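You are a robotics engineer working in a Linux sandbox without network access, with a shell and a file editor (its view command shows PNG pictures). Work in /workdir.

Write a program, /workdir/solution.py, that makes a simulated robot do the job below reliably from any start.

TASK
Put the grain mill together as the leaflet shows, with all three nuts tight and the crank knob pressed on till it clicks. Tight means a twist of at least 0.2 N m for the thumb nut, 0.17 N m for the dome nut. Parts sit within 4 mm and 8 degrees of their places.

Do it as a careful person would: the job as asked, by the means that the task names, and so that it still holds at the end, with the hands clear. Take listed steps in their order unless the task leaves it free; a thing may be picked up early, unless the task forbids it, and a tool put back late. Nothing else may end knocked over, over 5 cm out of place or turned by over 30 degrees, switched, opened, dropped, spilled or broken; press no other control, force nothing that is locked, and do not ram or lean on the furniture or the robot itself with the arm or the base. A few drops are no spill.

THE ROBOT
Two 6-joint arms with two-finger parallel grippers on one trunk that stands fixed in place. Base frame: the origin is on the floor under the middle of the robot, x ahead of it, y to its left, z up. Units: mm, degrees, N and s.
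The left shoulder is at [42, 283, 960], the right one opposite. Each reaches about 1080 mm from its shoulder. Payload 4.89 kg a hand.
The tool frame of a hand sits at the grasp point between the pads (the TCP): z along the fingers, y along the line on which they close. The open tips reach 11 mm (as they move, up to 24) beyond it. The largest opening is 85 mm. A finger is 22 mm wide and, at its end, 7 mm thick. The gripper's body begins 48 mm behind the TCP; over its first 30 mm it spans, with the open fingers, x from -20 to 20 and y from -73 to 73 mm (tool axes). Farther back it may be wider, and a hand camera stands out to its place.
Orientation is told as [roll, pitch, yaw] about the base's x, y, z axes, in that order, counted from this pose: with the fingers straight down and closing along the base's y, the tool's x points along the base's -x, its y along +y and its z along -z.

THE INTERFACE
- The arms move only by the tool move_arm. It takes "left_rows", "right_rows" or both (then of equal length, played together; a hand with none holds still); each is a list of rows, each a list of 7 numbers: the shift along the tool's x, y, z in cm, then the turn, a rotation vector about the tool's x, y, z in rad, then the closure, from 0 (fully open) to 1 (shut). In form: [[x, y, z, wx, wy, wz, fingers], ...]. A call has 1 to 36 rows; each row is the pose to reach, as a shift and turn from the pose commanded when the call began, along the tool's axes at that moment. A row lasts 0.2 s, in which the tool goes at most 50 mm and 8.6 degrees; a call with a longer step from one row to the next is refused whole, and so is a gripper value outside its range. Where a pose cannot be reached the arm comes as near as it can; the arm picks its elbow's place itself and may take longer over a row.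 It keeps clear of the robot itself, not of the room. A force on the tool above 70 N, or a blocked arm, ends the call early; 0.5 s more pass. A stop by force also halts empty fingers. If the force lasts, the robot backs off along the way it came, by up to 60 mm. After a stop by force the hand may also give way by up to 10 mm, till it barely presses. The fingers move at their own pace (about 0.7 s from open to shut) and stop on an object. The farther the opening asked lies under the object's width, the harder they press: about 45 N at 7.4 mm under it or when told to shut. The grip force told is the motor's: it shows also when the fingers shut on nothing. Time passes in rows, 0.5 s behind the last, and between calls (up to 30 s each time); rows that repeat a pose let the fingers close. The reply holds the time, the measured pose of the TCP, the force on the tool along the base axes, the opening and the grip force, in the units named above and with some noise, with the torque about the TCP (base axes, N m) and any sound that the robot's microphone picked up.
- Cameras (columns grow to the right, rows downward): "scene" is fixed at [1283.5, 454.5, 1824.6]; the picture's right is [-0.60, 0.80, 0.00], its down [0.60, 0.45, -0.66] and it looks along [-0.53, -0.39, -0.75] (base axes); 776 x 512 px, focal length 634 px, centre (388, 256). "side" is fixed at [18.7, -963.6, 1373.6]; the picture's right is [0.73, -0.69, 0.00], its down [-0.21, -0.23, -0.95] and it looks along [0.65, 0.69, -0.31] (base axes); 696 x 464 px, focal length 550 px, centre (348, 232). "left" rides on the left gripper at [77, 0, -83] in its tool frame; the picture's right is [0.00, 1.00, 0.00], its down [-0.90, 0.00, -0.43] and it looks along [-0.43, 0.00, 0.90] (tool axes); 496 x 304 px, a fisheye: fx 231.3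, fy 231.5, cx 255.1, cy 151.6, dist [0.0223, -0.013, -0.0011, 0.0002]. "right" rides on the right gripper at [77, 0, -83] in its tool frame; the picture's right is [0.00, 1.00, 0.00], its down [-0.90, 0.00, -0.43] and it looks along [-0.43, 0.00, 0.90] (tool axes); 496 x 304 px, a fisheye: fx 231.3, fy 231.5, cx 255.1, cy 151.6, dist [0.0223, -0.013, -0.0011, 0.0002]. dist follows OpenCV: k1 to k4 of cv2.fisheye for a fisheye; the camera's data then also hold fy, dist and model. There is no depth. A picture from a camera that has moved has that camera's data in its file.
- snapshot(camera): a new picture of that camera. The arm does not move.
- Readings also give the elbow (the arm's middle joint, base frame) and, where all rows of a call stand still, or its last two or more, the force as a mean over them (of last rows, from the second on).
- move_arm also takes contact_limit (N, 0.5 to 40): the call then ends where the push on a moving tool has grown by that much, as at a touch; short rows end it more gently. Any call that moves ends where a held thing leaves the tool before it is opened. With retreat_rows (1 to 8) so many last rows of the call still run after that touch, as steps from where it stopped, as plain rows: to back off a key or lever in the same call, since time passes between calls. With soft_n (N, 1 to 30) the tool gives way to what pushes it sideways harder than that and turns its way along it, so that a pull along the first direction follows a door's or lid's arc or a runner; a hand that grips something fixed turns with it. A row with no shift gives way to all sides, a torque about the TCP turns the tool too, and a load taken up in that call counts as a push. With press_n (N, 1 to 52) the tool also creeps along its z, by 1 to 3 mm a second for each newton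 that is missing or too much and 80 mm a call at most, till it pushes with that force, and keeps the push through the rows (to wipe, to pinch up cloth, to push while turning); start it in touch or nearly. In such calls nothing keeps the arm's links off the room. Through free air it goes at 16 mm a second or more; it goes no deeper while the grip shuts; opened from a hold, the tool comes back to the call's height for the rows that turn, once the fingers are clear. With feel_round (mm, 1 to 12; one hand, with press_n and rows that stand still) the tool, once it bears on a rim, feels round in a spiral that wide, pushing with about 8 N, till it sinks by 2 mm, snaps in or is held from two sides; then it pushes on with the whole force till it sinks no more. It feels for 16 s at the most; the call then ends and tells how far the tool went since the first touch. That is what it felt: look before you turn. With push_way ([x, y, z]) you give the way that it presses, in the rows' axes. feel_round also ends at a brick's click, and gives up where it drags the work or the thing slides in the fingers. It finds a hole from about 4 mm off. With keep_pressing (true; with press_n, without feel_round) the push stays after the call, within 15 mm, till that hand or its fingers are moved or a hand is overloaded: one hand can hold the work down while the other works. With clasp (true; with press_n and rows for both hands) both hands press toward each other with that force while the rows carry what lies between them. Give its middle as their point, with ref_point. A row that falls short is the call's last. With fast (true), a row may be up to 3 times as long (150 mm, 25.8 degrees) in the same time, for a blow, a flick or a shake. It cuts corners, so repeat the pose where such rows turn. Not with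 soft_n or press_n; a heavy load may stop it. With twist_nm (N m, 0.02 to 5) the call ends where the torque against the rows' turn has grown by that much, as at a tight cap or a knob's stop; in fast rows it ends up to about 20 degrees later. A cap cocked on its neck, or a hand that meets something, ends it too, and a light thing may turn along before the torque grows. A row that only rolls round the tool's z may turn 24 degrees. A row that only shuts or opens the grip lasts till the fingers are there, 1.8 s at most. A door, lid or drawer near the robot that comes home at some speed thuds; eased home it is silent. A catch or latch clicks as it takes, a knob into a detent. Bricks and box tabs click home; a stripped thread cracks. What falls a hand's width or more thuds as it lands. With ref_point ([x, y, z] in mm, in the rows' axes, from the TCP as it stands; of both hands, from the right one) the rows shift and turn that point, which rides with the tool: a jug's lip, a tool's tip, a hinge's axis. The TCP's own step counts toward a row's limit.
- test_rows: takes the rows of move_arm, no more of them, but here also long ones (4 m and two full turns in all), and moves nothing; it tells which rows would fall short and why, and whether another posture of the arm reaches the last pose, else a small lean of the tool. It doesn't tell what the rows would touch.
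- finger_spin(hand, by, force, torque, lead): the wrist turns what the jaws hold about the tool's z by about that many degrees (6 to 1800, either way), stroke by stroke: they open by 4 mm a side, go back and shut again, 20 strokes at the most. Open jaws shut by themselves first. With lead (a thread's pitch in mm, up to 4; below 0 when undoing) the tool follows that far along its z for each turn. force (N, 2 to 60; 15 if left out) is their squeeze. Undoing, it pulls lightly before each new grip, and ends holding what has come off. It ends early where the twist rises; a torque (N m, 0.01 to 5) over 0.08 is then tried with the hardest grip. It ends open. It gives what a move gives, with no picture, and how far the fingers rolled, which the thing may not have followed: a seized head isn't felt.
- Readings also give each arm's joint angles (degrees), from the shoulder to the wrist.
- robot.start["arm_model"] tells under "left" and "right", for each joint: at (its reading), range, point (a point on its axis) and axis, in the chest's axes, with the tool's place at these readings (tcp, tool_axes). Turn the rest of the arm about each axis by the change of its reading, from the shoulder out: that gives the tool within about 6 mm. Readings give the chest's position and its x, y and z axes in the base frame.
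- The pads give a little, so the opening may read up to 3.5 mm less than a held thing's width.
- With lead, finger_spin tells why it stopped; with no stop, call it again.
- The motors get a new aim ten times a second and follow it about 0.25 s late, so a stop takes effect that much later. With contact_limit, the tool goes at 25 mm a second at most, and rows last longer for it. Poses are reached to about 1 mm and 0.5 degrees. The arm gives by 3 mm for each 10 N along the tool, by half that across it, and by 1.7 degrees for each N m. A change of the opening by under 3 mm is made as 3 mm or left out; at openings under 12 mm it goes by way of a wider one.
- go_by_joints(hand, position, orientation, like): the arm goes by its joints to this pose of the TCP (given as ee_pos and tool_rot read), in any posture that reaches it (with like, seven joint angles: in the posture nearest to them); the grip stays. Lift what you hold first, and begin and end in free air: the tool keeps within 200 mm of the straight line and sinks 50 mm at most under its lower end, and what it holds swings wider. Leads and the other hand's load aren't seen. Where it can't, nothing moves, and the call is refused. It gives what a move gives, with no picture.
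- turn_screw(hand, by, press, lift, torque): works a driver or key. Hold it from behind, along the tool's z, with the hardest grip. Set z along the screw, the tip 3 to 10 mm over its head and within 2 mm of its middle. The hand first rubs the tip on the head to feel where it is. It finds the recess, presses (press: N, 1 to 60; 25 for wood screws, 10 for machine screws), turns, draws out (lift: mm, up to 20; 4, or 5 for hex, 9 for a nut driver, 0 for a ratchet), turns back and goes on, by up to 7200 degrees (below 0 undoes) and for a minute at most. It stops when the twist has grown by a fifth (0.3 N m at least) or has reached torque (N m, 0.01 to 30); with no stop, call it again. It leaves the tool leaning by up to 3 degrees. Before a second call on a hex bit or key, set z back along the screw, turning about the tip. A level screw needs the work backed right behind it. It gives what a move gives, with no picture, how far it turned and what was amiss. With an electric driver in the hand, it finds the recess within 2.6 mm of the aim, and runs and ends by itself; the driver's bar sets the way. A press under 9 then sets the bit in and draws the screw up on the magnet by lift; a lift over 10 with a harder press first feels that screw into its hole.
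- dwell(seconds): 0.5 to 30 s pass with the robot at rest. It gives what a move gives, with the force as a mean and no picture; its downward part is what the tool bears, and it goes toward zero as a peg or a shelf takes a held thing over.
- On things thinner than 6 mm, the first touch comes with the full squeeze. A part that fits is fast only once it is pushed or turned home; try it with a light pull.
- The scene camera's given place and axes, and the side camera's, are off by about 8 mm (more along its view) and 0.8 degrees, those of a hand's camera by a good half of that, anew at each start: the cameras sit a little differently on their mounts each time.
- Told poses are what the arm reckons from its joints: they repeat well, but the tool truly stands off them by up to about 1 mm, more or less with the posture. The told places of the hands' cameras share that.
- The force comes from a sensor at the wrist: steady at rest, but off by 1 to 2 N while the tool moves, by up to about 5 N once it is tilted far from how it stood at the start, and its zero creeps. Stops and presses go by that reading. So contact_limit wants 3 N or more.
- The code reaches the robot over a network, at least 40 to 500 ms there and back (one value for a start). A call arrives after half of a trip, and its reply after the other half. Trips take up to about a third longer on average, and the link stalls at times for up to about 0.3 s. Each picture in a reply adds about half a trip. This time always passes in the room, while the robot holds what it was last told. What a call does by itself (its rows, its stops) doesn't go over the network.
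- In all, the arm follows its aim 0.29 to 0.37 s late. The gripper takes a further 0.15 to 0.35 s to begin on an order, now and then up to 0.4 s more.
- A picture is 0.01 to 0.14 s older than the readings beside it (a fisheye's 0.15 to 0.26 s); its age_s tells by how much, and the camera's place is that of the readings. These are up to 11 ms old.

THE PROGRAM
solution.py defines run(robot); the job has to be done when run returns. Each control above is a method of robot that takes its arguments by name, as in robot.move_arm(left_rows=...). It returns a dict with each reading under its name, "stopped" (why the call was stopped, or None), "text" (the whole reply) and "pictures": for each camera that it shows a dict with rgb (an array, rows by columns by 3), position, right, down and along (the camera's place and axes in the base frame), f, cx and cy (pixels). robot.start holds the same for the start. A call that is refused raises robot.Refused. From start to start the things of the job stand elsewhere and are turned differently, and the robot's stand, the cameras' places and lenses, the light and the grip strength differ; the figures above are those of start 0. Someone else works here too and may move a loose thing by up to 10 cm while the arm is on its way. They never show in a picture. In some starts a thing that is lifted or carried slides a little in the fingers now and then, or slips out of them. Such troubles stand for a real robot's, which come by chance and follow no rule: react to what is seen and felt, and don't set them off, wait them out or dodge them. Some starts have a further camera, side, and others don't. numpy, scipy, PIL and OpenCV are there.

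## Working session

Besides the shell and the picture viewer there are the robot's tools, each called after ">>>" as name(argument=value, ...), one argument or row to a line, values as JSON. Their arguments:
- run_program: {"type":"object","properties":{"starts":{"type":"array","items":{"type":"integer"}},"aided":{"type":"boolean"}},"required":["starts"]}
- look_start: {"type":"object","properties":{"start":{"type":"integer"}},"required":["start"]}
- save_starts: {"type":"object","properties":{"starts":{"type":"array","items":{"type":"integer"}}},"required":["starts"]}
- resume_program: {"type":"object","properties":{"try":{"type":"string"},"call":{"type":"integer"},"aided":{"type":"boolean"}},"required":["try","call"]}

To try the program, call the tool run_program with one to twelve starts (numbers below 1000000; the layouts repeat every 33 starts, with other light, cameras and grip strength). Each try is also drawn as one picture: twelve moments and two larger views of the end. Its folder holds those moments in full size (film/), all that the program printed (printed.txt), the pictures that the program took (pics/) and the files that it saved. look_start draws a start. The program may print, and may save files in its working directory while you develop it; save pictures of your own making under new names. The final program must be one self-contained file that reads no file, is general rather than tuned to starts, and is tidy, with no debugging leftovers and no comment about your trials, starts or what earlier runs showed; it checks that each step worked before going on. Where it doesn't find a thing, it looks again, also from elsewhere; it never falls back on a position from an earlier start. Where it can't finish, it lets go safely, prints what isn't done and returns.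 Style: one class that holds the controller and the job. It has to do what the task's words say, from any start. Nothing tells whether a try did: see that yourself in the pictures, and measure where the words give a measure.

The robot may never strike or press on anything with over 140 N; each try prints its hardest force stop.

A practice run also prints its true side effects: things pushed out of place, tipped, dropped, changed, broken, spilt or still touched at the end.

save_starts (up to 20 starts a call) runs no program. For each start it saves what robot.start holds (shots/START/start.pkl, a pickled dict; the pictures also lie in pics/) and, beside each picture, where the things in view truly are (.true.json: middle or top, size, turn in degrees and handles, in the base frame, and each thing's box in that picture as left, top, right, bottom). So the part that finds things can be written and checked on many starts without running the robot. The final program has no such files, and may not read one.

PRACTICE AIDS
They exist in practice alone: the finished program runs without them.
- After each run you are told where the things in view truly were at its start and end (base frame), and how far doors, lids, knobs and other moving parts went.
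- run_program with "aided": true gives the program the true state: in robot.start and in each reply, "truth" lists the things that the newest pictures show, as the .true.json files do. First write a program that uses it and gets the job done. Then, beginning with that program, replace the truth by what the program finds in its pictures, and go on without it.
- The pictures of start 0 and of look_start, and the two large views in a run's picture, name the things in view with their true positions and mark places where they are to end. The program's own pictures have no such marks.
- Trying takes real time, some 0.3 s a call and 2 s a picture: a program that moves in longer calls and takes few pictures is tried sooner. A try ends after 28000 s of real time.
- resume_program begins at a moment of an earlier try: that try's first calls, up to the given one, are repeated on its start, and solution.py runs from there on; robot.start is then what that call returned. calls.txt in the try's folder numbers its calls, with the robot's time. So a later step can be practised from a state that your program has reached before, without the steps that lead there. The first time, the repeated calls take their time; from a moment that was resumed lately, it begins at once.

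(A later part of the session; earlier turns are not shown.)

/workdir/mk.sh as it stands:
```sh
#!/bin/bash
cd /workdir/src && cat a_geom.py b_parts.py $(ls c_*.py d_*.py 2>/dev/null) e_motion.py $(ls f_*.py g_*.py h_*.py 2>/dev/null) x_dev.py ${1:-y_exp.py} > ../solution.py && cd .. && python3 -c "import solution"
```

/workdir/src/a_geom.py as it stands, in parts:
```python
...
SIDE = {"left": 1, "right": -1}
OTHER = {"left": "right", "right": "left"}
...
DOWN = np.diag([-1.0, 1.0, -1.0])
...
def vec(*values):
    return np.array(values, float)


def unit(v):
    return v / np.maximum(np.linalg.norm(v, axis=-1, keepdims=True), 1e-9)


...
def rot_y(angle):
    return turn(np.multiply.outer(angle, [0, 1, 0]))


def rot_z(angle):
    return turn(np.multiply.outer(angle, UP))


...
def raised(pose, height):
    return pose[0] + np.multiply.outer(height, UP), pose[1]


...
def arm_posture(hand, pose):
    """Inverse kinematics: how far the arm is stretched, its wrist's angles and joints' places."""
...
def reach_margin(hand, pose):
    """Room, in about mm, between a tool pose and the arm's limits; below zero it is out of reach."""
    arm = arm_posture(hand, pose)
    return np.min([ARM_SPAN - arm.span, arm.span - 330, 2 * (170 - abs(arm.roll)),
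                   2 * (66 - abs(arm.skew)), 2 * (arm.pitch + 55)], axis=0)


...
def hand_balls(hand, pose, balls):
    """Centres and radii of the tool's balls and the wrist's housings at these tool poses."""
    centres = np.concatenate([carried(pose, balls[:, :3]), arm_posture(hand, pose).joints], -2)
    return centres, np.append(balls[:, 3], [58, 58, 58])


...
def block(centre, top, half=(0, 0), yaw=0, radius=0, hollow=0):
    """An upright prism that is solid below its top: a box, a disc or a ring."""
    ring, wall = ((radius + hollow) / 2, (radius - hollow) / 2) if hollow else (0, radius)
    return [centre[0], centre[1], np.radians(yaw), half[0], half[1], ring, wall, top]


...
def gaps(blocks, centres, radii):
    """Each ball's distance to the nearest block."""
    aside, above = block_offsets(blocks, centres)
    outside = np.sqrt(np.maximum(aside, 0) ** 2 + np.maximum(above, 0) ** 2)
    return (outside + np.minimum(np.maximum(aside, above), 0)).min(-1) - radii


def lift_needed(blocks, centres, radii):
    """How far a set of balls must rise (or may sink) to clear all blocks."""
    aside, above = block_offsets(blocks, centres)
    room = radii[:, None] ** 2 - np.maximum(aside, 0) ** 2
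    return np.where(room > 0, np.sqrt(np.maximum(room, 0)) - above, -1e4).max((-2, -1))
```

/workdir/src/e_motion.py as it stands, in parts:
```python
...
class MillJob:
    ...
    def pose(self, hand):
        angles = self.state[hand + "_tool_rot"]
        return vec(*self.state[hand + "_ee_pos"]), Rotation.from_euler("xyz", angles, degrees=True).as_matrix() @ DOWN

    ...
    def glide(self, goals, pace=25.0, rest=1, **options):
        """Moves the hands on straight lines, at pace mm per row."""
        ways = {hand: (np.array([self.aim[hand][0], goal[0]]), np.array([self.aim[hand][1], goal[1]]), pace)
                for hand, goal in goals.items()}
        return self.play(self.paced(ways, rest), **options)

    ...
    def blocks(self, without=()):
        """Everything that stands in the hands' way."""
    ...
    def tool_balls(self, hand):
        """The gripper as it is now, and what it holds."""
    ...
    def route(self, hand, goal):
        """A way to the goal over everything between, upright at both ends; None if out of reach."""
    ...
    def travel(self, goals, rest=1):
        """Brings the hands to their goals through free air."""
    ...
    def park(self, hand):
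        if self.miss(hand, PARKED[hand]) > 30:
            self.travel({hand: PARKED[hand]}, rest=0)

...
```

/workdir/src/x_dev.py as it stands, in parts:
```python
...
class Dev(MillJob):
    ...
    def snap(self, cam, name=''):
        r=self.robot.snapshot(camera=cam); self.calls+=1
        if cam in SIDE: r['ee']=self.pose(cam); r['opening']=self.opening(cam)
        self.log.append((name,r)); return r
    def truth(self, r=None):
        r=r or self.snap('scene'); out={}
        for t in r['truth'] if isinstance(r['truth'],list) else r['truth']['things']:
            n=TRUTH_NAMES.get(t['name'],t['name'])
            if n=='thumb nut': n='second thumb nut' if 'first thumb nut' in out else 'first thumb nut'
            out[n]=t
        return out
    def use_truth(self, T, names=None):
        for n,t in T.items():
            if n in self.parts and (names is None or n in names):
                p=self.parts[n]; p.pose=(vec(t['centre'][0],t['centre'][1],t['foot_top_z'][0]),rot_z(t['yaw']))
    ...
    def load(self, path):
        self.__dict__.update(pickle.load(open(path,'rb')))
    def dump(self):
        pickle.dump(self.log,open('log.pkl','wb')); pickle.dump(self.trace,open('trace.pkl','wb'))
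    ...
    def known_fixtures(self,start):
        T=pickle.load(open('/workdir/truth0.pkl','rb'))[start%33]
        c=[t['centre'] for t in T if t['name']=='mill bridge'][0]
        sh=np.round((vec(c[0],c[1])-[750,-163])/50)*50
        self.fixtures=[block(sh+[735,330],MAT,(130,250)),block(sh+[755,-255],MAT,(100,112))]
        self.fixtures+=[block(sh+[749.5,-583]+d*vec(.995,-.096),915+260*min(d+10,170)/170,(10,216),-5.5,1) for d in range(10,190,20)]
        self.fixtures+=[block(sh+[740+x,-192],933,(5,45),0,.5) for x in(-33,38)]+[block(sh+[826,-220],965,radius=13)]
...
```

View /workdir/v.png

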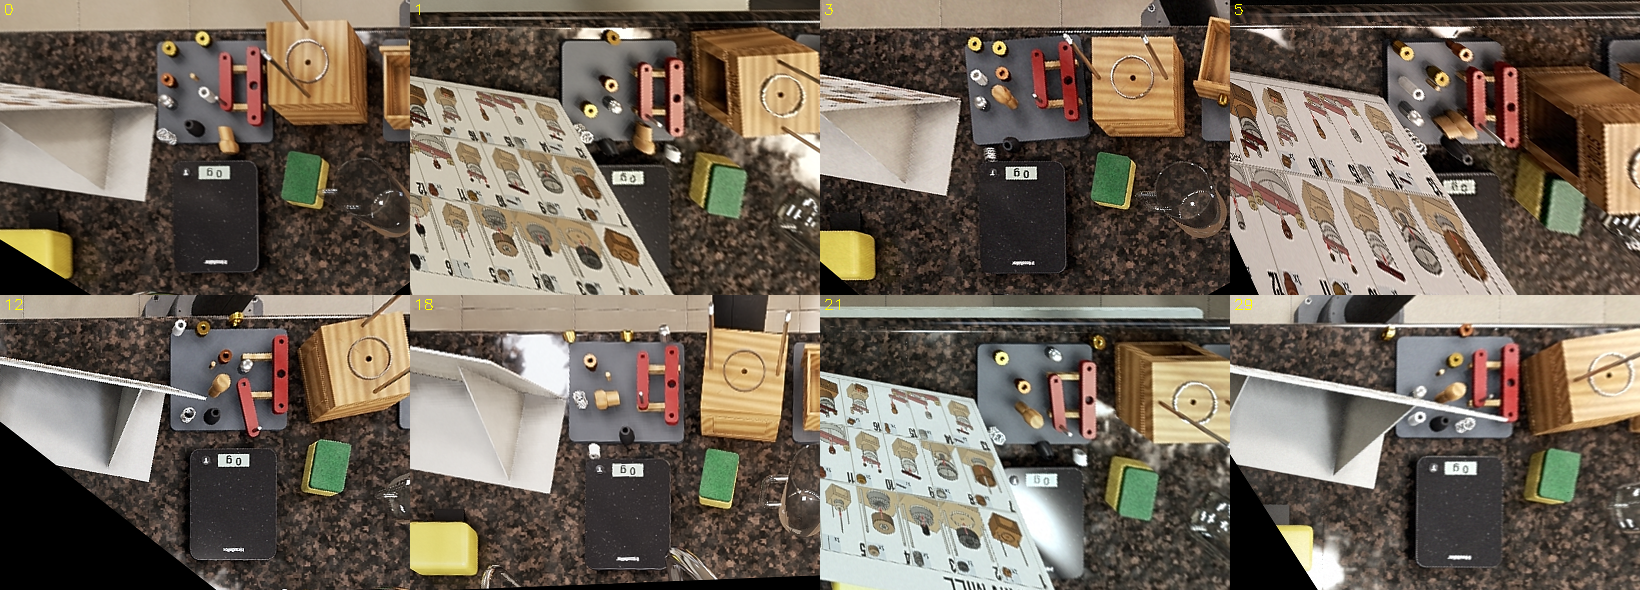

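```bash
cd /workdir; cat > src/f_look.py <<'E'

    # ------------------------------------------------------------ looking

    def view_pose(self, hand, target, distance, earlier=(), without=()):
        """A free pose near the present one that shows the target from a side not seen earlier."""
        yaws, leans, extra = [a.ravel() for a in np.meshgrid(np.arange(-180, 180, 15), (0, -20, 20, -35), (0, 40, 90, 150))]
        matrices = rot_z(yaws) @ rot_y(leans) @ DOWN
        sights = matrices @ SIGHT
        eyes = target - (distance + extra[:, None]) * sights
        poses = eyes - matrices @ EYE[0], matrices
        centres, radii = hand_balls(hand, poses, self.tool_balls(hand))
        reach = np.minimum(reach_margin(hand, poses), reach_margin(hand, raised(poses, 30)))
        free = (reach > 5) & (lift_needed(self.blocks(), centres, radii + 16) <= 0)
        line = target - sights[:, None] * np.arange(30, 200, 8)[:, None]
        hidden = (gaps(self.blocks(without), line, 6) < 0).sum(1) > 1
        rolls = arm_posture(hand, poses).roll - arm_posture(hand, self.aim[hand]).roll
        cost = extra / 20 + abs(leans) / 15 + abs(rolls) / 45 + 8 * hidden
        for eye in earlier:
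            cost += np.maximum(25 - np.degrees(np.arccos(np.clip(sights @ unit(target - eye), -1, 1))), 0) / 2
        for k in np.argsort(cost):
            if free[k] and self.route(hand, (poses[0][k], matrices[k])) is not None:
                return poses[0][k], matrices[k]
        return None
E
cat > src/c_see.py <<'E'


EYE = (vec(77, 0, -83), np.array([[0, 1, 0], [-0.9029, 0, -0.4299], [-0.4299, 0, 0.9029]]).T)
SIGHT = vec(-0.37, 0, 0.929)
SURVEY = [{"right": (620, -330, 0), "left": (640, 130, 0)}, {"right": (720, -330, -60), "left": (720, 160, -60)},
          {"right": (770, -210, 0), "left": (780, 330, 0)}, {"right": (690, -190, 60), "left": (690, 360, 60)},
          {"right": (620, -90, 0), "left": (620, 470, 0)}, {"right": (710, -30, -60), "left": (720, 560, -60)}]
E
cat > src/y_data.py <<'E'
def run(robot):
    j=Dev(robot)
    try:
        T=j.truth(robot.start)
        for v in SURVEY:
            j.glide({h:(vec(x,y,1165),rot_z(a)@DOWN) for h,(x,y,a) in v.items()},42,rest=3)
            for h in SIDE: T.update(j.truth(j.snap(h,'survey')))
        T0=pickle.load(open('/workdir/truth0.pkl','rb')); b=T['body']['centre']
        st=int(np.argmin([np.linalg.norm(vec(*t[0]['centre'])-b) for t in T0[:33]])) if isinstance(T0,list) else min(range(33),key=lambda k:np.linalg.norm(vec(*T0[k][0]['centre'])-b))
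        T.update(j.truth({'truth':T0[st]})); T['knob']=T.get('crank knob',T['feed cone'])
        j.use_truth(T); j.known_fixtures(st); j.fixtures.pop()
        j.fixtures.append(block(vec(*b)+[270,0,0],1060,radius=90)); j.fixtures.append(block(vec(*T['bridge']['centre'])+[0,-90,0],975,(120,120),0,1))
        j.parts['tray'].pose=(j.parts['tray'].pose[0]-rot_z(T['tray']['yaw'])@[0,0,0],j.parts['tray'].pose[1])
        for h in SIDE:
            j.park(OTHER[h])
            names=['tray','spindle','bed stone','runner stone','casing','hopper'] if h=='left' else ['body','crank','first thumb nut','second thumb nut','collar','bushing','knob','dome nut','spring','feed cone']
            names.sort(key=lambda n:-T[n]['centre'][1]); eyes=[]
            for n in names:
                c=vec(*T[n]['centre']); p=j.view_pose(h,c,130+T[n]['size'][0]*.8,eyes[-1:],[n])
                if p is None: print('no view',n); continue
                try: j.travel({h:p},rest=3)
                except Trouble as e: print(n,e); continue
                r=j.snap(h,n); eyes.append(p[0]+p[1]@EYE[0])
    finally: pickle.dump(j.log,open('log.pkl','wb'))
E
./mk.sh y_data.py; python3 -c "
import pickle
T=pickle.load(open('truth0.pkl','rb')); print(type(T),len(T),[T[k][0]['name'] for k in range(33)].count('mill body'))"; df -h . | tail -1
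```

```text
<class 'dict'> 36 33
/dev/vda        252G  2.1G   80G   3% /
```

>>> run_program(
  starts=[33,36,45,51],
  aided=true,
)

```text
start 33: the program ran to its end; ended at 92 s after 53 calls; force stops 0; side effects: none; picture: runs/024_start33/film.png
truly, at the start (base frame, mm): mill body middle [737.0, -28.0, 1013.0], turned 1.0 degrees; bed stone middle [659.0, 486.0, 933.0], turned 51.0 degrees; mill spring middle [843.0, -343.0, 933.0], turned 118.0 degrees; runner stone middle [657.0, 344.0, 934.0], turned -176.0 degrees; mill spindle middle [810.0, 255.0, 1011.0], turned -90.0 degrees; feed cone middle [825.0, -290.0, 934.0], turned -90.0 degrees; stone casing middle [792.0, 355.0, 948.0], turned -90.0 degrees; grain hopper middle [792.0, 485.0, 951.0], turned -90.0 degrees; mill bridge middle [750.0, -163.0, 938.0], turned 0.0 degrees; bronze bushing middle [736.0, -334.0, 932.0], turned 94.0 degrees; nylon collar middle [762.0, -261.0, 933.0], turned 162.0 degrees; mill crank middle [740.0, -220.0, 948.0], turned 0.0 degrees; flour tray middle [751.0, 150.0, 946.0], turned -90.0 degrees; thumb nut middle [655.0, -266.0, 930.0], turned 89.0 degrees; thumb nut middle [673.0, -333.0, 930.0], turned 11.0 degrees; dome nut middle [775.0, -340.0, 933.0], turned -90.0 degrees
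truly, at the end (base frame, mm): mill body middle [737.0, -28.0, 1013.0], turned 1.0 degrees; bed stone middle [659.0, 486.0, 933.0], turned 51.0 degrees; mill spring middle [843.0, -343.0, 933.0], turned 118.0 degrees; runner stone middle [657.0, 344.0, 934.0], turned -176.0 degrees; mill spindle middle [810.0, 255.0, 1011.0], turned -90.0 degrees; feed cone middle [825.0, -290.0, 934.0], turned -90.0 degrees; stone casing middle [792.0, 355.0, 948.0], turned -90.0 degrees; grain hopper middle [792.0, 485.0, 951.0], turned -90.0 degrees; mill bridge middle [750.0, -163.0, 938.0], turned 0.0 degrees; bronze bushing middle [736.0, -334.0, 932.0], turned 94.0 degrees; nylon collar middle [762.0, -261.0, 933.0], turned 162.0 degrees; mill crank middle [740.0, -220.0, 948.0], turned 0.0 degrees; flour tray middle [751.0, 150.0, 946.0], turned -90.0 degrees; thumb nut middle [655.0, -266.0, 930.0], turned 89.0 degrees; thumb nut middle [673.0, -333.0, 930.0], turned 11.0 degrees; dome nut middle [775.0, -340.0, 933.0], turned -90.0 degrees

start 36: the program ran to its end; ended at 107 s after 53 calls; force stops 0; side effects: none; picture: runs/024_start36/film.png
truly, at the start (base frame, mm): mill body middle [662.0, 91.0, 1013.0], turned -90.0 degrees; bed stone middle [573.0, 642.0, 933.0], turned -65.0 degrees; mill spring middle [776.0, -212.0, 927.0], turned -81.0 degrees; runner stone middle [555.0, 411.0, 934.0], turned -95.0 degrees; mill spindle middle [710.0, 377.0, 1011.0], turned -90.0 degrees; feed cone middle [759.0, -172.0, 931.0], turned -45.0 degrees; stone casing middle [730.0, 480.0, 948.0], turned 95.0 degrees; grain hopper middle [693.0, 607.0, 951.0], turned -90.0 degrees; mill bridge middle [640.0, -51.0, 938.0], turned 4.0 degrees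; bronze bushing middle [624.0, -179.0, 932.0], turned -86.0 degrees; nylon collar middle [628.0, -229.0, 933.0], turned -86.0 degrees; mill crank middle [634.0, -109.0, 948.0], turned 4.0 degrees; flour tray middle [618.0, 263.0, 946.0], turned 79.0 degrees; thumb nut middle [574.0, -186.0, 930.0], turned 81.0 degrees; thumb nut middle [565.0, -234.0, 930.0], turned -31.0 degrees; dome nut middle [678.0, -226.0, 933.0], turned -86.0 degrees
truly, at the end (base frame, mm): mill body middle [662.0, 91.0, 1013.0], turned -90.0 degrees; bed stone middle [573.0, 642.0, 933.0], turned -65.0 degrees; mill spring middle [776.0, -212.0, 927.0], turned -81.0 degrees; runner stone middle [555.0, 411.0, 934.0], turned -95.0 degrees; mill spindle middle [710.0, 377.0, 1011.0], turned -90.0 degrees; feed cone middle [759.0, -172.0, 931.0], turned -45.0 degrees; stone casing middle [730.0, 480.0, 948.0], turned 95.0 degrees; grain hopper middle [693.0, 607.0, 951.0], turned -90.0 degrees; mill bridge middle [640.0, -51.0, 938.0], turned 4.0 degrees; bronze bushing middle [624.0, -179.0, 932.0], turned -86.0 degrees; nylon collar middle [628.0, -229.0, 933.0], turned -86.0 degrees; mill crank middle [634.0, -109.0, 948.0], turned 4.0 degrees; flour tray middle [618.0, 263.0, 946.0], turned 79.0 degrees; thumb nut middle [574.0, -186.0, 930.0], turned 81.0 degrees; thumb nut middle [565.0, -234.0, 930.0], turned -31.0 degrees; dome nut middle [678.0, -226.0, 933.0], turned -86.0 degrees

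start 45: the program ran to its end; ended at 90 s after 52 calls; force stops 0; side effects: none; picture: runs/024_start45/film.png
truly, at the start (base frame, mm): mill body middle [649.0, -80.0, 1013.0], turned -170.0 degrees; bed stone middle [716.0, 135.0, 933.0], turned -177.0 degrees; mill spring middle [725.0, -390.0, 933.0], turned -90.0 degrees; runner stone middle [592.0, 250.0, 934.0], turned -90.0 degrees; mill spindle middle [710.0, 205.0, 1011.0], turned -90.0 degrees; feed cone middle [725.0, -340.0, 934.0], turned -90.0 degrees; stone casing middle [736.0, 296.0, 948.0], turned -90.0 degrees; grain hopper middle [611.0, 484.0, 951.0], turned 82.0 degrees; mill bridge middle [650.0, -213.0, 938.0], turned 0.0 degrees; bronze bushing middle [613.0, -319.0, 932.0], turned -133.0 degrees; nylon collar middle [553.0, -407.0, 933.0], turned 115.0 degrees; mill crank middle [714.0, -273.0, 944.0], turned 18.0 degrees; flour tray middle [588.0, 113.0, 946.0], turned -11.0 degrees; thumb nut middle [536.0, -294.0, 928.0], turned -91.0 degrees; thumb nut middle [556.0, -361.0, 930.0], turned 44.0 degrees; dome nut middle [630.0, -277.0, 933.0], turned 92.0 degrees
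truly, at the end (base frame, mm): mill body middle [649.0, -80.0, 1013.0], turned -170.0 degrees; bed stone middle [716.0, 135.0, 933.0], turned -177.0 degrees; mill spring middle [725.0, -390.0, 933.0], turned -90.0 degrees; runner stone middle [592.0, 250.0, 934.0], turned -90.0 degrees; mill spindle middle [710.0, 205.0, 1011.0], turned -90.0 degrees; feed cone middle [725.0, -340.0, 934.0], turned -90.0 degrees; stone casing middle [736.0, 296.0, 948.0], turned -90.0 degrees; grain hopper middle [611.0, 484.0, 951.0], turned 82.0 degrees; mill bridge middle [650.0, -213.0, 938.0], turned 0.0 degrees; bronze bushing middle [613.0, -319.0, 932.0], turned -133.0 degrees; nylon collar middle [553.0, -407.0, 933.0], turned 115.0 degrees; mill crank middle [714.0, -273.0, 944.0], turned 18.0 degrees; flour tray middle [588.0, 113.0, 946.0], turned -11.0 degrees; thumb nut middle [536.0, -294.0, 928.0], turned -91.0 degrees; thumb nut middle [556.0, -361.0, 930.0], turned 44.0 degrees; dome nut middle [630.0, -277.0, 933.0], turned 92.0 degrees

start 51: the program ran to its end; ended at 92 s after 52 calls; force stops 0; side effects: none; picture: runs/024_start51/film.png
truly, at the start (base frame, mm): mill body middle [664.0, -24.0, 1013.0], turned -95.0 degrees; bed stone middle [573.0, 489.0, 933.0], turned 91.0 degrees; mill spring middle [675.0, -344.0, 933.0], turned 153.0 degrees; runner stone middle [561.0, 361.0, 934.0], turned 30.0 degrees; mill spindle middle [710.0, 252.0, 1011.0], turned -91.0 degrees; feed cone middle [743.0, -253.0, 934.0], turned 131.0 degrees; stone casing middle [693.0, 353.0, 948.0], turned -91.0 degrees; grain hopper middle [694.0, 483.0, 951.0], turned -91.0 degrees; mill bridge middle [650.0, -163.0, 938.0], turned 0.0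 degrees; bronze bushing middle [604.0, -323.0, 932.0], turned 154.0 degrees; nylon collar middle [773.0, -318.0, 925.0], turned -87.0 degrees; mill crank middle [640.0, -220.0, 948.0], turned 0.0 degrees; flour tray middle [650.0, 148.0, 946.0], turned -91.0 degrees; thumb nut middle [542.0, -253.0, 926.0], turned -44.0 degrees; thumb nut middle [544.0, -368.0, 926.0], turned 131.0 degrees; dome nut middle [538.0, -179.0, 929.0], turned -125.0 degrees
truly, at the end (base frame, mm): mill body middle [664.0, -24.0, 1013.0], turned -95.0 degrees; bed stone middle [573.0, 489.0, 933.0], turned 91.0 degrees; mill spring middle [675.0, -344.0, 933.0], turned 153.0 degrees; runner stone middle [561.0, 361.0, 934.0], turned 30.0 degrees; mill spindle middle [710.0, 252.0, 1011.0], turned -91.0 degrees; feed cone middle [743.0, -253.0, 934.0], turned 131.0 degrees; stone casing middle [693.0, 353.0, 948.0], turned -91.0 degrees; grain hopper middle [694.0, 483.0, 951.0], turned -91.0 degrees; mill bridge middle [650.0, -163.0, 938.0], turned 0.0 degrees; bronze bushing middle [604.0, -323.0, 932.0], turned 154.0 degrees; nylon collar middle [773.0, -318.0, 925.0], turned -87.0 degrees; mill crank middle [640.0, -220.0, 948.0], turned 0.0 degrees; flour tray middle [650.0, 148.0, 946.0], turned -91.0 degrees; thumb nut middle [542.0, -253.0, 926.0], turned -44.0 degrees; thumb nut middle [544.0, -368.0, 926.0], turned 131.0 degrees; dome nut middle [538.0, -179.0, 929.0], turned -125.0 degrees
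```

>>> run_program(
  starts=[34,35,37,38,39,40,41,42,43,44,46,47],
  aided=true,
)

```text
start 34: the program ran to its end; ended at 84 s after 53 calls; force stops 0; side effects: none; picture: runs/025_start34/film.png
truly, at the start (base frame, mm): mill body middle [657.0, -74.0, 1013.0], turned 3.0 degrees; bed stone middle [609.0, 442.0, 932.0], turned 33.0 degrees; mill spring middle [775.0, -390.0, 933.0], turned -90.0 degrees; runner stone middle [645.0, 267.0, 934.0], turned -94.0 degrees; mill spindle middle [760.0, 214.0, 1011.0], turned -94.0 degrees; feed cone middle [808.0, -335.0, 931.0], turned -17.0 degrees; stone casing middle [749.0, 315.0, 948.0], turned -94.0 degrees; grain hopper middle [759.0, 445.0, 951.0], turned -94.0 degrees; mill bridge middle [700.0, -213.0, 938.0], turned 0.0 degrees; bronze bushing middle [675.0, -340.0, 932.0], turned -90.0 degrees; nylon collar middle [823.0, -203.0, 925.0], turned -96.0 degrees; mill crank middle [690.0, -270.0, 948.0], turned 0.0 degrees; flour tray middle [693.0, 114.0, 946.0], turned -94.0 degrees; thumb nut middle [590.0, -324.0, 924.0], turned 143.0 degrees; thumb nut middle [728.0, -377.0, 930.0], turned -92.0 degrees; dome nut middle [721.0, -329.0, 933.0], turned 11.0 degrees
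truly, at the end (base frame, mm): mill body middle [657.0, -74.0, 1013.0], turned 3.0 degrees; bed stone middle [609.0, 442.0, 932.0], turned 33.0 degrees; mill spring middle [775.0, -390.0, 933.0], turned -90.0 degrees; runner stone middle [645.0, 267.0, 934.0], turned -94.0 degrees; mill spindle middle [760.0, 214.0, 1011.0], turned -94.0 degrees; feed cone middle [808.0, -335.0, 931.0], turned -17.0 degrees; stone casing middle [749.0, 315.0, 948.0], turned -94.0 degrees; grain hopper middle [759.0, 445.0, 951.0], turned -94.0 degrees; mill bridge middle [700.0, -213.0, 938.0], turned 0.0 degrees; bronze bushing middle [675.0, -340.0, 932.0], turned -90.0 degrees; nylon collar middle [823.0, -203.0, 925.0], turned -96.0 degrees; mill crank middle [690.0, -270.0, 948.0], turned 0.0 degrees; flour tray middle [693.0, 114.0, 946.0], turned -94.0 degrees; thumb nut middle [590.0, -324.0, 924.0], turned 143.0 degrees; thumb nut middle [728.0, -377.0, 930.0], turned -92.0 degrees; dome nut middle [721.0, -329.0, 933.0], turned 11.0 degrees

start 35: the program ran to its end; ended at 80 s after 52 calls; force stops 0; side effects: none; picture: runs/025_start35/film.png
truly, at the start (base frame, mm): mill body middle [677.0, 61.0, 1013.0], turned 86.0 degrees; bed stone middle [572.0, 586.0, 933.0], turned 44.0 degrees; mill spring middle [773.0, -143.0, 927.0], turned -91.0 degrees; runner stone middle [749.0, 236.0, 934.0], turned -103.0 degrees; mill spindle middle [736.0, 363.0, 1011.0], turned -90.0 degrees; feed cone middle [725.0, -190.0, 934.0], turned -90.0 degrees; stone casing middle [639.0, 415.0, 948.0], turned -81.0 degrees; grain hopper middle [716.0, 593.0, 951.0], turned -90.0 degrees; mill bridge middle [650.0, -63.0, 938.0], turned 0.0 degrees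; bronze bushing middle [675.0, -231.0, 932.0], turned -137.0 degrees; nylon collar middle [625.0, -240.0, 933.0], turned -90.0 degrees; mill crank middle [640.0, -120.0, 948.0], turned 0.0 degrees; flour tray middle [619.0, 255.0, 946.0], turned 12.0 degrees; thumb nut middle [541.0, -168.0, 924.0], turned 48.0 degrees; thumb nut middle [575.0, -242.0, 930.0], turned -90.0 degrees; dome nut middle [748.0, -247.0, 933.0], turned -59.0 degrees
truly, at the end (base frame, mm): mill body middle [677.0, 61.0, 1013.0], turned 86.0 degrees; bed stone middle [572.0, 586.0, 933.0], turned 44.0 degrees; mill spring middle [773.0, -143.0, 927.0], turned -91.0 degrees; runner stone middle [749.0, 236.0, 934.0], turned -103.0 degrees; mill spindle middle [736.0, 363.0, 1011.0], turned -90.0 degrees; feed cone middle [725.0, -190.0, 934.0], turned -90.0 degrees; stone casing middle [639.0, 415.0, 948.0], turned -81.0 degrees; grain hopper middle [692.0, 538.0, 951.0], turned -89.0 degrees; mill bridge middle [650.0, -63.0, 938.0], turned 0.0 degrees; bronze bushing middle [675.0, -231.0, 932.0], turned -137.0 degrees; nylon collar middle [625.0, -240.0, 933.0], turned -90.0 degrees; mill crank middle [640.0, -120.0, 948.0], turned 0.0 degrees; flour tray middle [619.0, 255.0, 946.0], turned 12.0 degrees; thumb nut middle [541.0, -168.0, 924.0], turned 48.0 degrees; thumb nut middle [575.0, -242.0, 930.0], turned -90.0 degrees; dome nut middle [748.0, -247.0, 933.0], turned -59.0 degrees

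start 37: the program ran to its end; ended at 93 s after 52 calls; force stops 0; side effects: none; picture: runs/025_start37/film.png
truly, at the start (base frame, mm): mill body middle [683.0, -75.0, 1013.0], turned -78.0 degrees; bed stone middle [646.0, 379.0, 933.0], turned -92.0 degrees; mill spring middle [799.0, -389.0, 933.0], turned 89.0 degrees; runner stone middle [642.0, 259.0, 934.0], turned -92.0 degrees; mill spindle middle [758.0, 210.0, 1011.0], turned -92.0 degrees; feed cone middle [775.0, -340.0, 934.0], turned -90.0 degrees; stone casing middle [744.0, 310.0, 948.0], turned -92.0 degrees; grain hopper middle [754.0, 490.0, 951.0], turned 92.0 degrees; mill bridge middle [700.0, -213.0, 938.0], turned 0.0 degrees; bronze bushing middle [683.0, -382.0, 932.0], turned -61.0 degrees; nylon collar middle [734.0, -298.0, 933.0], turned -2.0 degrees; mill crank middle [647.0, -279.0, 947.0], turned 178.0 degrees; flour tray middle [706.0, 101.0, 946.0], turned 95.0 degrees; thumb nut middle [625.0, -335.0, 930.0], turned -90.0 degrees; thumb nut middle [686.0, -326.0, 930.0], turned -177.0 degrees; dome nut middle [725.0, -390.0, 933.0], turned -90.0 degrees
truly, at the end (base frame, mm): mill body middle [683.0, -75.0, 1013.0], turned -78.0 degrees; bed stone middle [646.0, 379.0, 933.0], turned -92.0 degrees; mill spring middle [799.0, -389.0, 933.0], turned 89.0 degrees; runner stone middle [642.0, 259.0, 934.0], turned -92.0 degrees; mill spindle middle [758.0, 210.0, 1011.0], turned -92.0 degrees; feed cone middle [775.0, -340.0, 934.0], turned -90.0 degrees; stone casing middle [744.0, 310.0, 948.0], turned -92.0 degrees; grain hopper middle [754.0, 490.0, 951.0], turned 92.0 degrees; mill bridge middle [700.0, -213.0, 938.0], turned 0.0 degrees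; bronze bushing middle [683.0, -382.0, 932.0], turned -61.0 degrees; nylon collar middle [734.0, -298.0, 933.0], turned -2.0 degrees; mill crank middle [647.0, -279.0, 947.0], turned 178.0 degrees; flour tray middle [706.0, 101.0, 946.0], turned 95.0 degrees; thumb nut middle [625.0, -335.0, 930.0], turned -90.0 degrees; thumb nut middle [686.0, -326.0, 930.0], turned -177.0 degrees; dome nut middle [725.0, -390.0, 933.0], turned -90.0 degrees

start 38: the program ran to its end; ended at 82 s after 52 calls; force stops 0; side effects: none; picture: runs/025_start38/film.png
truly, at the start (base frame, mm): mill body middle [685.0, -23.0, 1013.0], turned 1.0 degrees; bed stone middle [563.0, 496.0, 933.0], turned -53.0 degrees; mill spring middle [725.0, -340.0, 933.0], turned -90.0 degrees; runner stone middle [568.0, 325.0, 934.0], turned 26.0 degrees; mill spindle middle [710.0, 255.0, 1011.0], turned -90.0 degrees; feed cone middle [743.0, -253.0, 934.0], turned 87.0 degrees; stone casing middle [730.0, 399.0, 948.0], turned -172.0 degrees; grain hopper middle [699.0, 546.0, 951.0], turned -103.0 degrees; mill bridge middle [650.0, -163.0, 938.0], turned 0.0 degrees; bronze bushing middle [552.0, -246.0, 932.0], turned 89.0 degrees; nylon collar middle [625.0, -340.0, 933.0], turned -90.0 degrees; mill crank middle [640.0, -220.0, 948.0], turned 0.0 degrees; flour tray middle [651.0, 150.0, 946.0], turned -90.0 degrees; thumb nut middle [603.0, -286.0, 930.0], turned -114.0 degrees; thumb nut middle [553.0, -354.0, 930.0], turned 56.0 degrees; dome nut middle [675.0, -340.0, 933.0], turned -90.0 degrees
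truly, at the end (base frame, mm): mill body middle [685.0, -23.0, 1013.0], turned 1.0 degrees; bed stone middle [563.0, 496.0, 933.0], turned -53.0 degrees; mill spring middle [725.0, -340.0, 933.0], turned -90.0 degrees; runner stone middle [568.0, 325.0, 934.0], turned 26.0 degrees; mill spindle middle [710.0, 255.0, 1011.0], turned -90.0 degrees; feed cone middle [743.0, -253.0, 934.0], turned 87.0 degrees; stone casing middle [730.0, 399.0, 948.0], turned -172.0 degrees; grain hopper middle [699.0, 546.0, 951.0], turned -103.0 degrees; mill bridge middle [650.0, -163.0, 938.0], turned 0.0 degrees; bronze bushing middle [552.0, -246.0, 932.0], turned 89.0 degrees; nylon collar middle [625.0, -340.0, 933.0], turned -90.0 degrees; mill crank middle [640.0, -220.0, 948.0], turned 0.0 degrees; flour tray middle [651.0, 150.0, 946.0], turned -90.0 degrees; thumb nut middle [603.0, -286.0, 930.0], turned -114.0 degrees; thumb nut middle [553.0, -354.0, 930.0], turned 56.0 degrees; dome nut middle [675.0, -340.0, 933.0], turned -90.0 degrees

start 39: the program ran to its end; ended at 82 s after 53 calls; force stops 0; side effects: none; picture: runs/025_start39/film.png
truly, at the start (base frame, mm): mill body middle [752.0, -122.0, 1013.0], turned -88.0 degrees; bed stone middle [658.0, 178.0, 933.0], turned 81.0 degrees; mill spring middle [861.0, -440.0, 929.0], turned -163.0 degrees; runner stone middle [670.0, 417.0, 934.0], turned 8.0 degrees; mill spindle middle [810.0, 155.0, 1011.0], turned -90.0 degrees; feed cone middle [825.0, -390.0, 934.0], turned -90.0 degrees; stone casing middle [792.0, 255.0, 948.0], turned -90.0 degrees; grain hopper middle [792.0, 385.0, 951.0], turned -90.0 degrees; mill bridge middle [750.0, -263.0, 938.0], turned 0.0 degrees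; bronze bushing middle [658.0, -315.0, 932.0], turned 96.0 degrees; nylon collar middle [824.0, -317.0, 933.0], turned -170.0 degrees; mill crank middle [740.0, -320.0, 948.0], turned 0.0 degrees; flour tray middle [751.0, 50.0, 946.0], turned -90.0 degrees; thumb nut middle [657.0, -386.0, 930.0], turned -145.0 degrees; thumb nut middle [729.0, -448.0, 930.0], turned -79.0 degrees; dome nut middle [708.0, -398.0, 933.0], turned 112.0 degrees
truly, at the end (base frame, mm): mill body middle [752.0, -122.0, 1013.0], turned -88.0 degrees; bed stone middle [658.0, 178.0, 933.0], turned 81.0 degrees; mill spring middle [861.0, -440.0, 929.0], turned -163.0 degrees; runner stone middle [670.0, 417.0, 934.0], turned 8.0 degrees; mill spindle middle [810.0, 155.0, 1011.0], turned -90.0 degrees; feed cone middle [825.0, -390.0, 934.0], turned -90.0 degrees; stone casing middle [792.0, 255.0, 948.0], turned -90.0 degrees; grain hopper middle [792.0, 385.0, 951.0], turned -90.0 degrees; mill bridge middle [750.0, -263.0, 938.0], turned 0.0 degrees; bronze bushing middle [658.0, -315.0, 932.0], turned 96.0 degrees; nylon collar middle [824.0, -317.0, 933.0], turned -170.0 degrees; mill crank middle [740.0, -320.0, 948.0], turned 0.0 degrees; flour tray middle [751.0, 50.0, 946.0], turned -90.0 degrees; thumb nut middle [657.0, -386.0, 930.0], turned -145.0 degrees; thumb nut middle [729.0, -448.0, 930.0], turned -79.0 degrees; dome nut middle [708.0, -398.0, 933.0], turned 112.0 degrees

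start 40: the program ran to its end; ended at 96 s after 52 calls; force stops 0; side effects: none; picture: runs/025_start40/film.png
truly, at the start (base frame, mm): mill body middle [645.0, -32.0, 1013.0], turned -92.0 degrees; bed stone middle [614.0, 383.0, 933.0], turned -5.0 degrees; mill spring middle [592.0, -279.0, 933.0], turned 98.0 degrees; runner stone middle [608.0, 297.0, 934.0], turned -95.0 degrees; mill spindle middle [722.0, 243.0, 1011.0], turned -95.0 degrees; feed cone middle [725.0, -290.0, 934.0], turned -90.0 degrees; stone casing middle [712.0, 344.0, 948.0], turned -95.0 degrees; grain hopper middle [662.0, 543.0, 950.0], turned 23.0 degrees; mill bridge middle [650.0, -163.0, 938.0], turned 0.0 degrees; bronze bushing middle [541.0, -272.0, 925.0], turned 9.0 degrees; nylon collar middle [625.0, -340.0, 933.0], turned -90.0 degrees; mill crank middle [640.0, -220.0, 948.0], turned 0.0 degrees; flour tray middle [655.0, 143.0, 946.0], turned -95.0 degrees; thumb nut middle [732.0, -233.0, 930.0], turned 166.0 degrees; thumb nut middle [582.0, -322.0, 930.0], turned 0.0 degrees; dome nut middle [675.0, -340.0, 933.0], turned -90.0 degrees
truly, at the end (base frame, mm): mill body middle [645.0, -32.0, 1013.0], turned -92.0 degrees; bed stone middle [614.0, 383.0, 933.0], turned -5.0 degrees; mill spring middle [592.0, -279.0, 933.0], turned 98.0 degrees; runner stone middle [608.0, 297.0, 934.0], turned -95.0 degrees; mill spindle middle [722.0, 243.0, 1011.0], turned -95.0 degrees; feed cone middle [725.0, -290.0, 934.0], turned -90.0 degrees; stone casing middle [712.0, 344.0, 948.0], turned -95.0 degrees; grain hopper middle [662.0, 543.0, 950.0], turned 23.0 degrees; mill bridge middle [650.0, -163.0, 938.0], turned 0.0 degrees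; bronze bushing middle [541.0, -272.0, 925.0], turned 9.0 degrees; nylon collar middle [625.0, -340.0, 933.0], turned -90.0 degrees; mill crank middle [640.0, -220.0, 948.0], turned 0.0 degrees; flour tray middle [655.0, 143.0, 946.0], turned -95.0 degrees; thumb nut middle [732.0, -233.0, 930.0], turned 166.0 degrees; thumb nut middle [582.0, -322.0, 930.0], turned 0.0 degrees; dome nut middle [675.0, -340.0, 933.0], turned -90.0 degrees

start 41: the program ran to its end; ended at 88 s after 52 calls; force stops 0; side effects: none; picture: runs/025_start41/film.png
truly, at the start (base frame, mm): mill body middle [725.0, 23.0, 1013.0], turned -85.0 degrees; bed stone middle [723.0, 489.0, 933.0], turned -90.0 degrees; mill spring middle [837.0, -193.0, 933.0], turned -29.0 degrees; runner stone middle [687.0, 347.0, 934.0], turned 150.0 degrees; mill spindle middle [842.0, 325.0, 1011.0], turned -90.0 degrees; feed cone middle [847.0, -295.0, 934.0], turned 170.0 degrees; stone casing middle [823.0, 425.0, 948.0], turned -90.0 degrees; grain hopper middle [755.0, 593.0, 951.0], turned 93.0 degrees; mill bridge middle [750.0, -113.0, 938.0], turned 0.0 degrees; bronze bushing middle [725.0, -240.0, 932.0], turned -90.0 degrees; nylon collar middle [639.0, -110.0, 928.0], turned -124.0 degrees; mill crank middle [740.0, -170.0, 948.0], turned 0.0 degrees; flour tray middle [797.0, 202.0, 946.0], turned 104.0 degrees; thumb nut middle [653.0, -157.0, 930.0], turned 27.0 degrees; thumb nut middle [675.0, -292.0, 930.0], turned -90.0 degrees; dome nut middle [775.0, -290.0, 933.0], turned -90.0 degrees
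truly, at the end (base frame, mm): mill body middle [725.0, 23.0, 1013.0], turned -85.0 degrees; bed stone middle [723.0, 489.0, 933.0], turned -90.0 degrees; mill spring middle [837.0, -193.0, 933.0], turned -29.0 degrees; runner stone middle [687.0, 347.0, 934.0], turned 150.0 degrees; mill spindle middle [842.0, 325.0, 1011.0], turned -90.0 degrees; feed cone middle [847.0, -295.0, 934.0], turned 170.0 degrees; stone casing middle [823.0, 425.0, 948.0], turned -90.0 degrees; grain hopper middle [755.0, 593.0, 951.0], turned 93.0 degrees; mill bridge middle [750.0, -113.0, 938.0], turned 0.0 degrees; bronze bushing middle [725.0, -240.0, 932.0], turned -90.0 degrees; nylon collar middle [639.0, -110.0, 928.0], turned -124.0 degrees; mill crank middle [740.0, -170.0, 948.0], turned 0.0 degrees; flour tray middle [797.0, 202.0, 946.0], turned 104.0 degrees; thumb nut middle [653.0, -157.0, 930.0], turned 27.0 degrees; thumb nut middle [675.0, -292.0, 930.0], turned -90.0 degrees; dome nut middle [775.0, -290.0, 933.0], turned -90.0 degrees

start 42: the program ran to its end; ended at 76 s after 52 calls; force stops 0; side effects: none; picture: runs/025_start42/film.png
truly, at the start (base frame, mm): mill body middle [669.0, -82.0, 1013.0], turned -93.0 degrees; bed stone middle [638.0, 456.0, 933.0], turned 108.0 degrees; mill spring middle [775.0, -390.0, 933.0], turned -90.0 degrees; runner stone middle [618.0, 235.0, 934.0], turned 23.0 degrees; mill spindle middle [772.0, 197.0, 1011.0], turned -92.0 degrees; feed cone middle [775.0, -340.0, 934.0], turned -90.0 degrees; stone casing middle [775.0, 281.0, 948.0], turned -85.0 degrees; grain hopper middle [768.0, 420.0, 951.0], turned -68.0 degrees; mill bridge middle [700.0, -213.0, 938.0], turned 0.0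 degrees; bronze bushing middle [790.0, -279.0, 932.0], turned 25.0 degrees; nylon collar middle [675.0, -390.0, 933.0], turned -90.0 degrees; mill crank middle [690.0, -270.0, 948.0], turned 0.0 degrees; flour tray middle [676.0, 96.0, 946.0], turned 178.0 degrees; thumb nut middle [664.0, -318.0, 930.0], turned 47.0 degrees; thumb nut middle [625.0, -392.0, 930.0], turned -90.0 degrees; dome nut middle [725.0, -390.0, 933.0], turned -90.0 degrees
truly, at the end (base frame, mm): mill body middle [669.0, -82.0, 1013.0], turned -93.0 degrees; bed stone middle [638.0, 456.0, 933.0], turned 108.0 degrees; mill spring middle [775.0, -390.0, 933.0], turned -90.0 degrees; runner stone middle [618.0, 235.0, 934.0], turned 23.0 degrees; mill spindle middle [772.0, 197.0, 1011.0], turned -92.0 degrees; feed cone middle [775.0, -340.0, 934.0], turned -90.0 degrees; stone casing middle [775.0, 281.0, 948.0], turned -85.0 degrees; grain hopper middle [768.0, 420.0, 951.0], turned -68.0 degrees; mill bridge middle [700.0, -213.0, 938.0], turned 0.0 degrees; bronze bushing middle [790.0, -279.0, 932.0], turned 25.0 degrees; nylon collar middle [675.0, -390.0, 933.0], turned -90.0 degrees; mill crank middle [690.0, -270.0, 948.0], turned 0.0 degrees; flour tray middle [676.0, 96.0, 946.0], turned 178.0 degrees; thumb nut middle [664.0, -318.0, 930.0], turned 47.0 degrees; thumb nut middle [625.0, -392.0, 930.0], turned -90.0 degrees; dome nut middle [725.0, -390.0, 933.0], turned -90.0 degrees

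start 43: the program ran to its end; ended at 87 s after 52 calls; force stops 0; side effects: none; picture: runs/025_start43/film.png
truly, at the start (base frame, mm): mill body middle [728.0, -34.0, 1013.0], turned -90.0 degrees; bed stone middle [637.0, 412.0, 933.0], turned -37.0 degrees; mill spring middle [775.0, -340.0, 933.0], turned -90.0 degrees; runner stone middle [646.0, 301.0, 934.0], turned -94.0 degrees; mill spindle middle [760.0, 247.0, 1011.0], turned -94.0 degrees; feed cone middle [793.0, -251.0, 934.0], turned 156.0 degrees; stone casing middle [768.0, 341.0, 948.0], turned 166.0 degrees; grain hopper middle [760.0, 477.0, 951.0], turned -94.0 degrees; mill bridge middle [700.0, -163.0, 938.0], turned 0.0 degrees; bronze bushing middle [810.0, -177.0, 925.0], turned -94.0 degrees; nylon collar middle [732.0, -262.0, 933.0], turned -54.0 degrees; mill crank middle [690.0, -220.0, 948.0], turned 0.0 degrees; flour tray middle [693.0, 147.0, 946.0], turned -94.0 degrees; thumb nut middle [625.0, -285.0, 930.0], turned -90.0 degrees; thumb nut middle [606.0, -330.0, 930.0], turned -169.0 degrees; dome nut middle [725.0, -340.0, 933.0], turned -90.0 degrees
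truly, at the end (base frame, mm): mill body middle [728.0, -34.0, 1013.0], turned -90.0 degrees; bed stone middle [637.0, 412.0, 933.0], turned -37.0 degrees; mill spring middle [775.0, -340.0, 933.0], turned -90.0 degrees; runner stone middle [646.0, 301.0, 934.0], turned -94.0 degrees; mill spindle middle [760.0, 247.0, 1011.0], turned -94.0 degrees; feed cone middle [793.0, -251.0, 934.0], turned 156.0 degrees; stone casing middle [768.0, 341.0, 948.0], turned 166.0 degrees; grain hopper middle [760.0, 477.0, 951.0], turned -94.0 degrees; mill bridge middle [700.0, -163.0, 938.0], turned 0.0 degrees; bronze bushing middle [810.0, -177.0, 925.0], turned -94.0 degrees; nylon collar middle [732.0, -262.0, 933.0], turned -54.0 degrees; mill crank middle [690.0, -220.0, 948.0], turned 0.0 degrees; flour tray middle [693.0, 147.0, 946.0], turned -94.0 degrees; thumb nut middle [625.0, -285.0, 930.0], turned -90.0 degrees; thumb nut middle [606.0, -330.0, 930.0], turned -169.0 degrees; dome nut middle [725.0, -340.0, 933.0], turned -90.0 degrees

start 44: the program ran to its end; ended at 103 s after 52 calls; force stops 0; side effects: none; picture: runs/025_start44/film.png
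truly, at the start (base frame, mm): mill body middle [709.0, -85.0, 1013.0], turned -95.0 degrees; bed stone middle [606.0, 420.0, 933.0], turned 93.0 degrees; mill spring middle [775.0, -390.0, 933.0], turned -90.0 degrees; runner stone middle [628.0, 263.0, 934.0], turned 53.0 degrees; mill spindle middle [767.0, 205.0, 1011.0], turned -89.0 degrees; feed cone middle [810.0, -218.0, 931.0], turned 163.0 degrees; stone casing middle [767.0, 324.0, 948.0], turned 120.0 degrees; grain hopper middle [751.0, 481.0, 951.0], turned -97.0 degrees; mill bridge middle [700.0, -213.0, 938.0], turned 0.0 degrees; bronze bushing middle [675.0, -340.0, 932.0], turned -90.0 degrees; nylon collar middle [675.0, -390.0, 933.0], turned -90.0 degrees; mill crank middle [585.0, -205.0, 933.0], turned 89.0 degrees; flour tray middle [699.0, 97.0, 946.0], turned 110.0 degrees; thumb nut middle [590.0, -359.0, 926.0], turned -60.0 degrees; thumb nut middle [606.0, -409.0, 930.0], turned 88.0 degrees; dome nut middle [775.0, -286.0, 933.0], turned 154.0 degrees
truly, at the end (base frame, mm): mill body middle [709.0, -85.0, 1013.0], turned -95.0 degrees; bed stone middle [606.0, 420.0, 933.0], turned 93.0 degrees; mill spring middle [775.0, -390.0, 933.0], turned -90.0 degrees; runner stone middle [628.0, 263.0, 934.0], turned 53.0 degrees; mill spindle middle [767.0, 205.0, 1011.0], turned -89.0 degrees; feed cone middle [810.0, -218.0, 931.0], turned 163.0 degrees; stone casing middle [767.0, 324.0, 948.0], turned 120.0 degrees; grain hopper middle [751.0, 481.0, 951.0], turned -97.0 degrees; mill bridge middle [700.0, -213.0, 938.0], turned 0.0 degrees; bronze bushing middle [675.0, -340.0, 932.0], turned -90.0 degrees; nylon collar middle [675.0, -390.0, 933.0], turned -90.0 degrees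; mill crank middle [585.0, -205.0, 933.0], turned 89.0 degrees; flour tray middle [699.0, 97.0, 946.0], turned 110.0 degrees; thumb nut middle [590.0, -359.0, 926.0], turned -60.0 degrees; thumb nut middle [606.0, -409.0, 930.0], turned 88.0 degrees; dome nut middle [775.0, -286.0, 933.0], turned 154.0 degrees

start 46: the program ran to its end; ended at 76 s after 52 calls; force stops 0; side effects: none; picture: runs/025_start46/film.png
truly, at the start (base frame, mm): mill body middle [722.0, 27.0, 1013.0], turned -77.0 degrees; bed stone middle [692.0, 470.0, 933.0], turned -90.0 degrees; mill spring middle [841.0, -290.0, 933.0], turned 159.0 degrees; runner stone middle [644.0, 380.0, 932.0], turned -7.0 degrees; mill spindle middle [810.0, 305.0, 1011.0], turned -90.0 degrees; feed cone middle [825.0, -240.0, 934.0], turned -90.0 degrees; stone casing middle [792.0, 405.0, 948.0], turned -90.0 degrees; grain hopper middle [812.0, 531.0, 951.0], turned -79.0 degrees; mill bridge middle [750.0, -113.0, 938.0], turned 0.0 degrees; bronze bushing middle [841.0, -178.0, 932.0], turned 158.0 degrees; nylon collar middle [725.0, -290.0, 933.0], turned -90.0 degrees; mill crank middle [740.0, -170.0, 948.0], turned 0.0 degrees; flour tray middle [711.0, 223.0, 946.0], turned 86.0 degrees; thumb nut middle [675.0, -235.0, 930.0], turned -90.0 degrees; thumb nut middle [675.0, -292.0, 930.0], turned -90.0 degrees; dome nut middle [653.0, -182.0, 933.0], turned 49.0 degrees
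truly, at the end (base frame, mm): mill body middle [722.0, 27.0, 1013.0], turned -77.0 degrees; bed stone middle [692.0, 470.0, 933.0], turned -90.0 degrees; mill spring middle [841.0, -290.0, 933.0], turned 159.0 degrees; runner stone middle [644.0, 380.0, 932.0], turned -7.0 degrees; mill spindle middle [810.0, 305.0, 1011.0], turned -90.0 degrees; feed cone middle [825.0, -240.0, 934.0], turned -90.0 degrees; stone casing middle [792.0, 405.0, 948.0], turned -90.0 degrees; grain hopper middle [812.0, 531.0, 951.0], turned -79.0 degrees; mill bridge middle [750.0, -113.0, 938.0], turned 0.0 degrees; bronze bushing middle [841.0, -178.0, 932.0], turned 158.0 degrees; nylon collar middle [725.0, -290.0, 933.0], turned -90.0 degrees; mill crank middle [740.0, -170.0, 948.0], turned 0.0 degrees; flour tray middle [711.0, 223.0, 946.0], turned 86.0 degrees; thumb nut middle [675.0, -235.0, 930.0], turned -90.0 degrees; thumb nut middle [675.0, -292.0, 930.0], turned -90.0 degrees; dome nut middle [653.0, -182.0, 933.0], turned 49.0 degrees

start 47: the program ran to its end; ended at 86 s after 52 calls; force stops 0; side effects: none; picture: runs/025_start47/film.png
truly, at the start (base frame, mm): mill body middle [671.0, 31.0, 1013.0], turned -87.0 degrees; bed stone middle [592.0, 470.0, 933.0], turned -90.0 degrees; mill spring middle [703.0, -292.0, 933.0], turned -22.0 degrees; runner stone middle [579.0, 384.0, 934.0], turned -5.0 degrees; mill spindle middle [710.0, 305.0, 1011.0], turned -90.0 degrees; feed cone middle [725.0, -240.0, 934.0], turned -90.0 degrees; stone casing middle [735.0, 415.0, 948.0], turned 90.0 degrees; grain hopper middle [645.0, 575.0, 951.0], turned 176.0 degrees; mill bridge middle [650.0, -113.0, 938.0], turned 0.0 degrees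; bronze bushing middle [625.0, -240.0, 932.0], turned -90.0 degrees; nylon collar middle [625.0, -290.0, 933.0], turned -90.0 degrees; mill crank middle [536.0, -185.0, 933.0], turned 90.0 degrees; flour tray middle [607.0, 250.0, 946.0], turned 176.0 degrees; thumb nut middle [757.0, -97.0, 926.0], turned 24.0 degrees; thumb nut middle [759.0, -283.0, 924.0], turned -11.0 degrees; dome nut middle [744.0, -183.0, 933.0], turned 40.0 degrees
truly, at the end (base frame, mm): mill body middle [671.0, 31.0, 1013.0], turned -87.0 degrees; bed stone middle [592.0, 470.0, 933.0], turned -90.0 degrees; mill spring middle [703.0, -292.0, 933.0], turned -22.0 degrees; runner stone middle [579.0, 384.0, 934.0], turned -5.0 degrees; mill spindle middle [710.0, 305.0, 1011.0], turned -90.0 degrees; feed cone middle [725.0, -240.0, 934.0], turned -90.0 degrees; stone casing middle [735.0, 415.0, 948.0], turned 90.0 degrees; grain hopper middle [645.0, 575.0, 951.0], turned 176.0 degrees; mill bridge middle [650.0, -113.0, 938.0], turned 0.0 degrees; bronze bushing middle [625.0, -240.0, 932.0], turned -90.0 degrees; nylon collar middle [625.0, -290.0, 933.0], turned -90.0 degrees; mill crank middle [536.0, -185.0, 933.0], turned 90.0 degrees; flour tray middle [607.0, 250.0, 946.0], turned 176.0 degrees; thumb nut middle [757.0, -97.0, 926.0], turned 24.0 degrees; thumb nut middle [759.0, -283.0, 924.0], turned -11.0 degrees; dome nut middle [744.0, -183.0, 933.0], turned 40.0 degrees
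```

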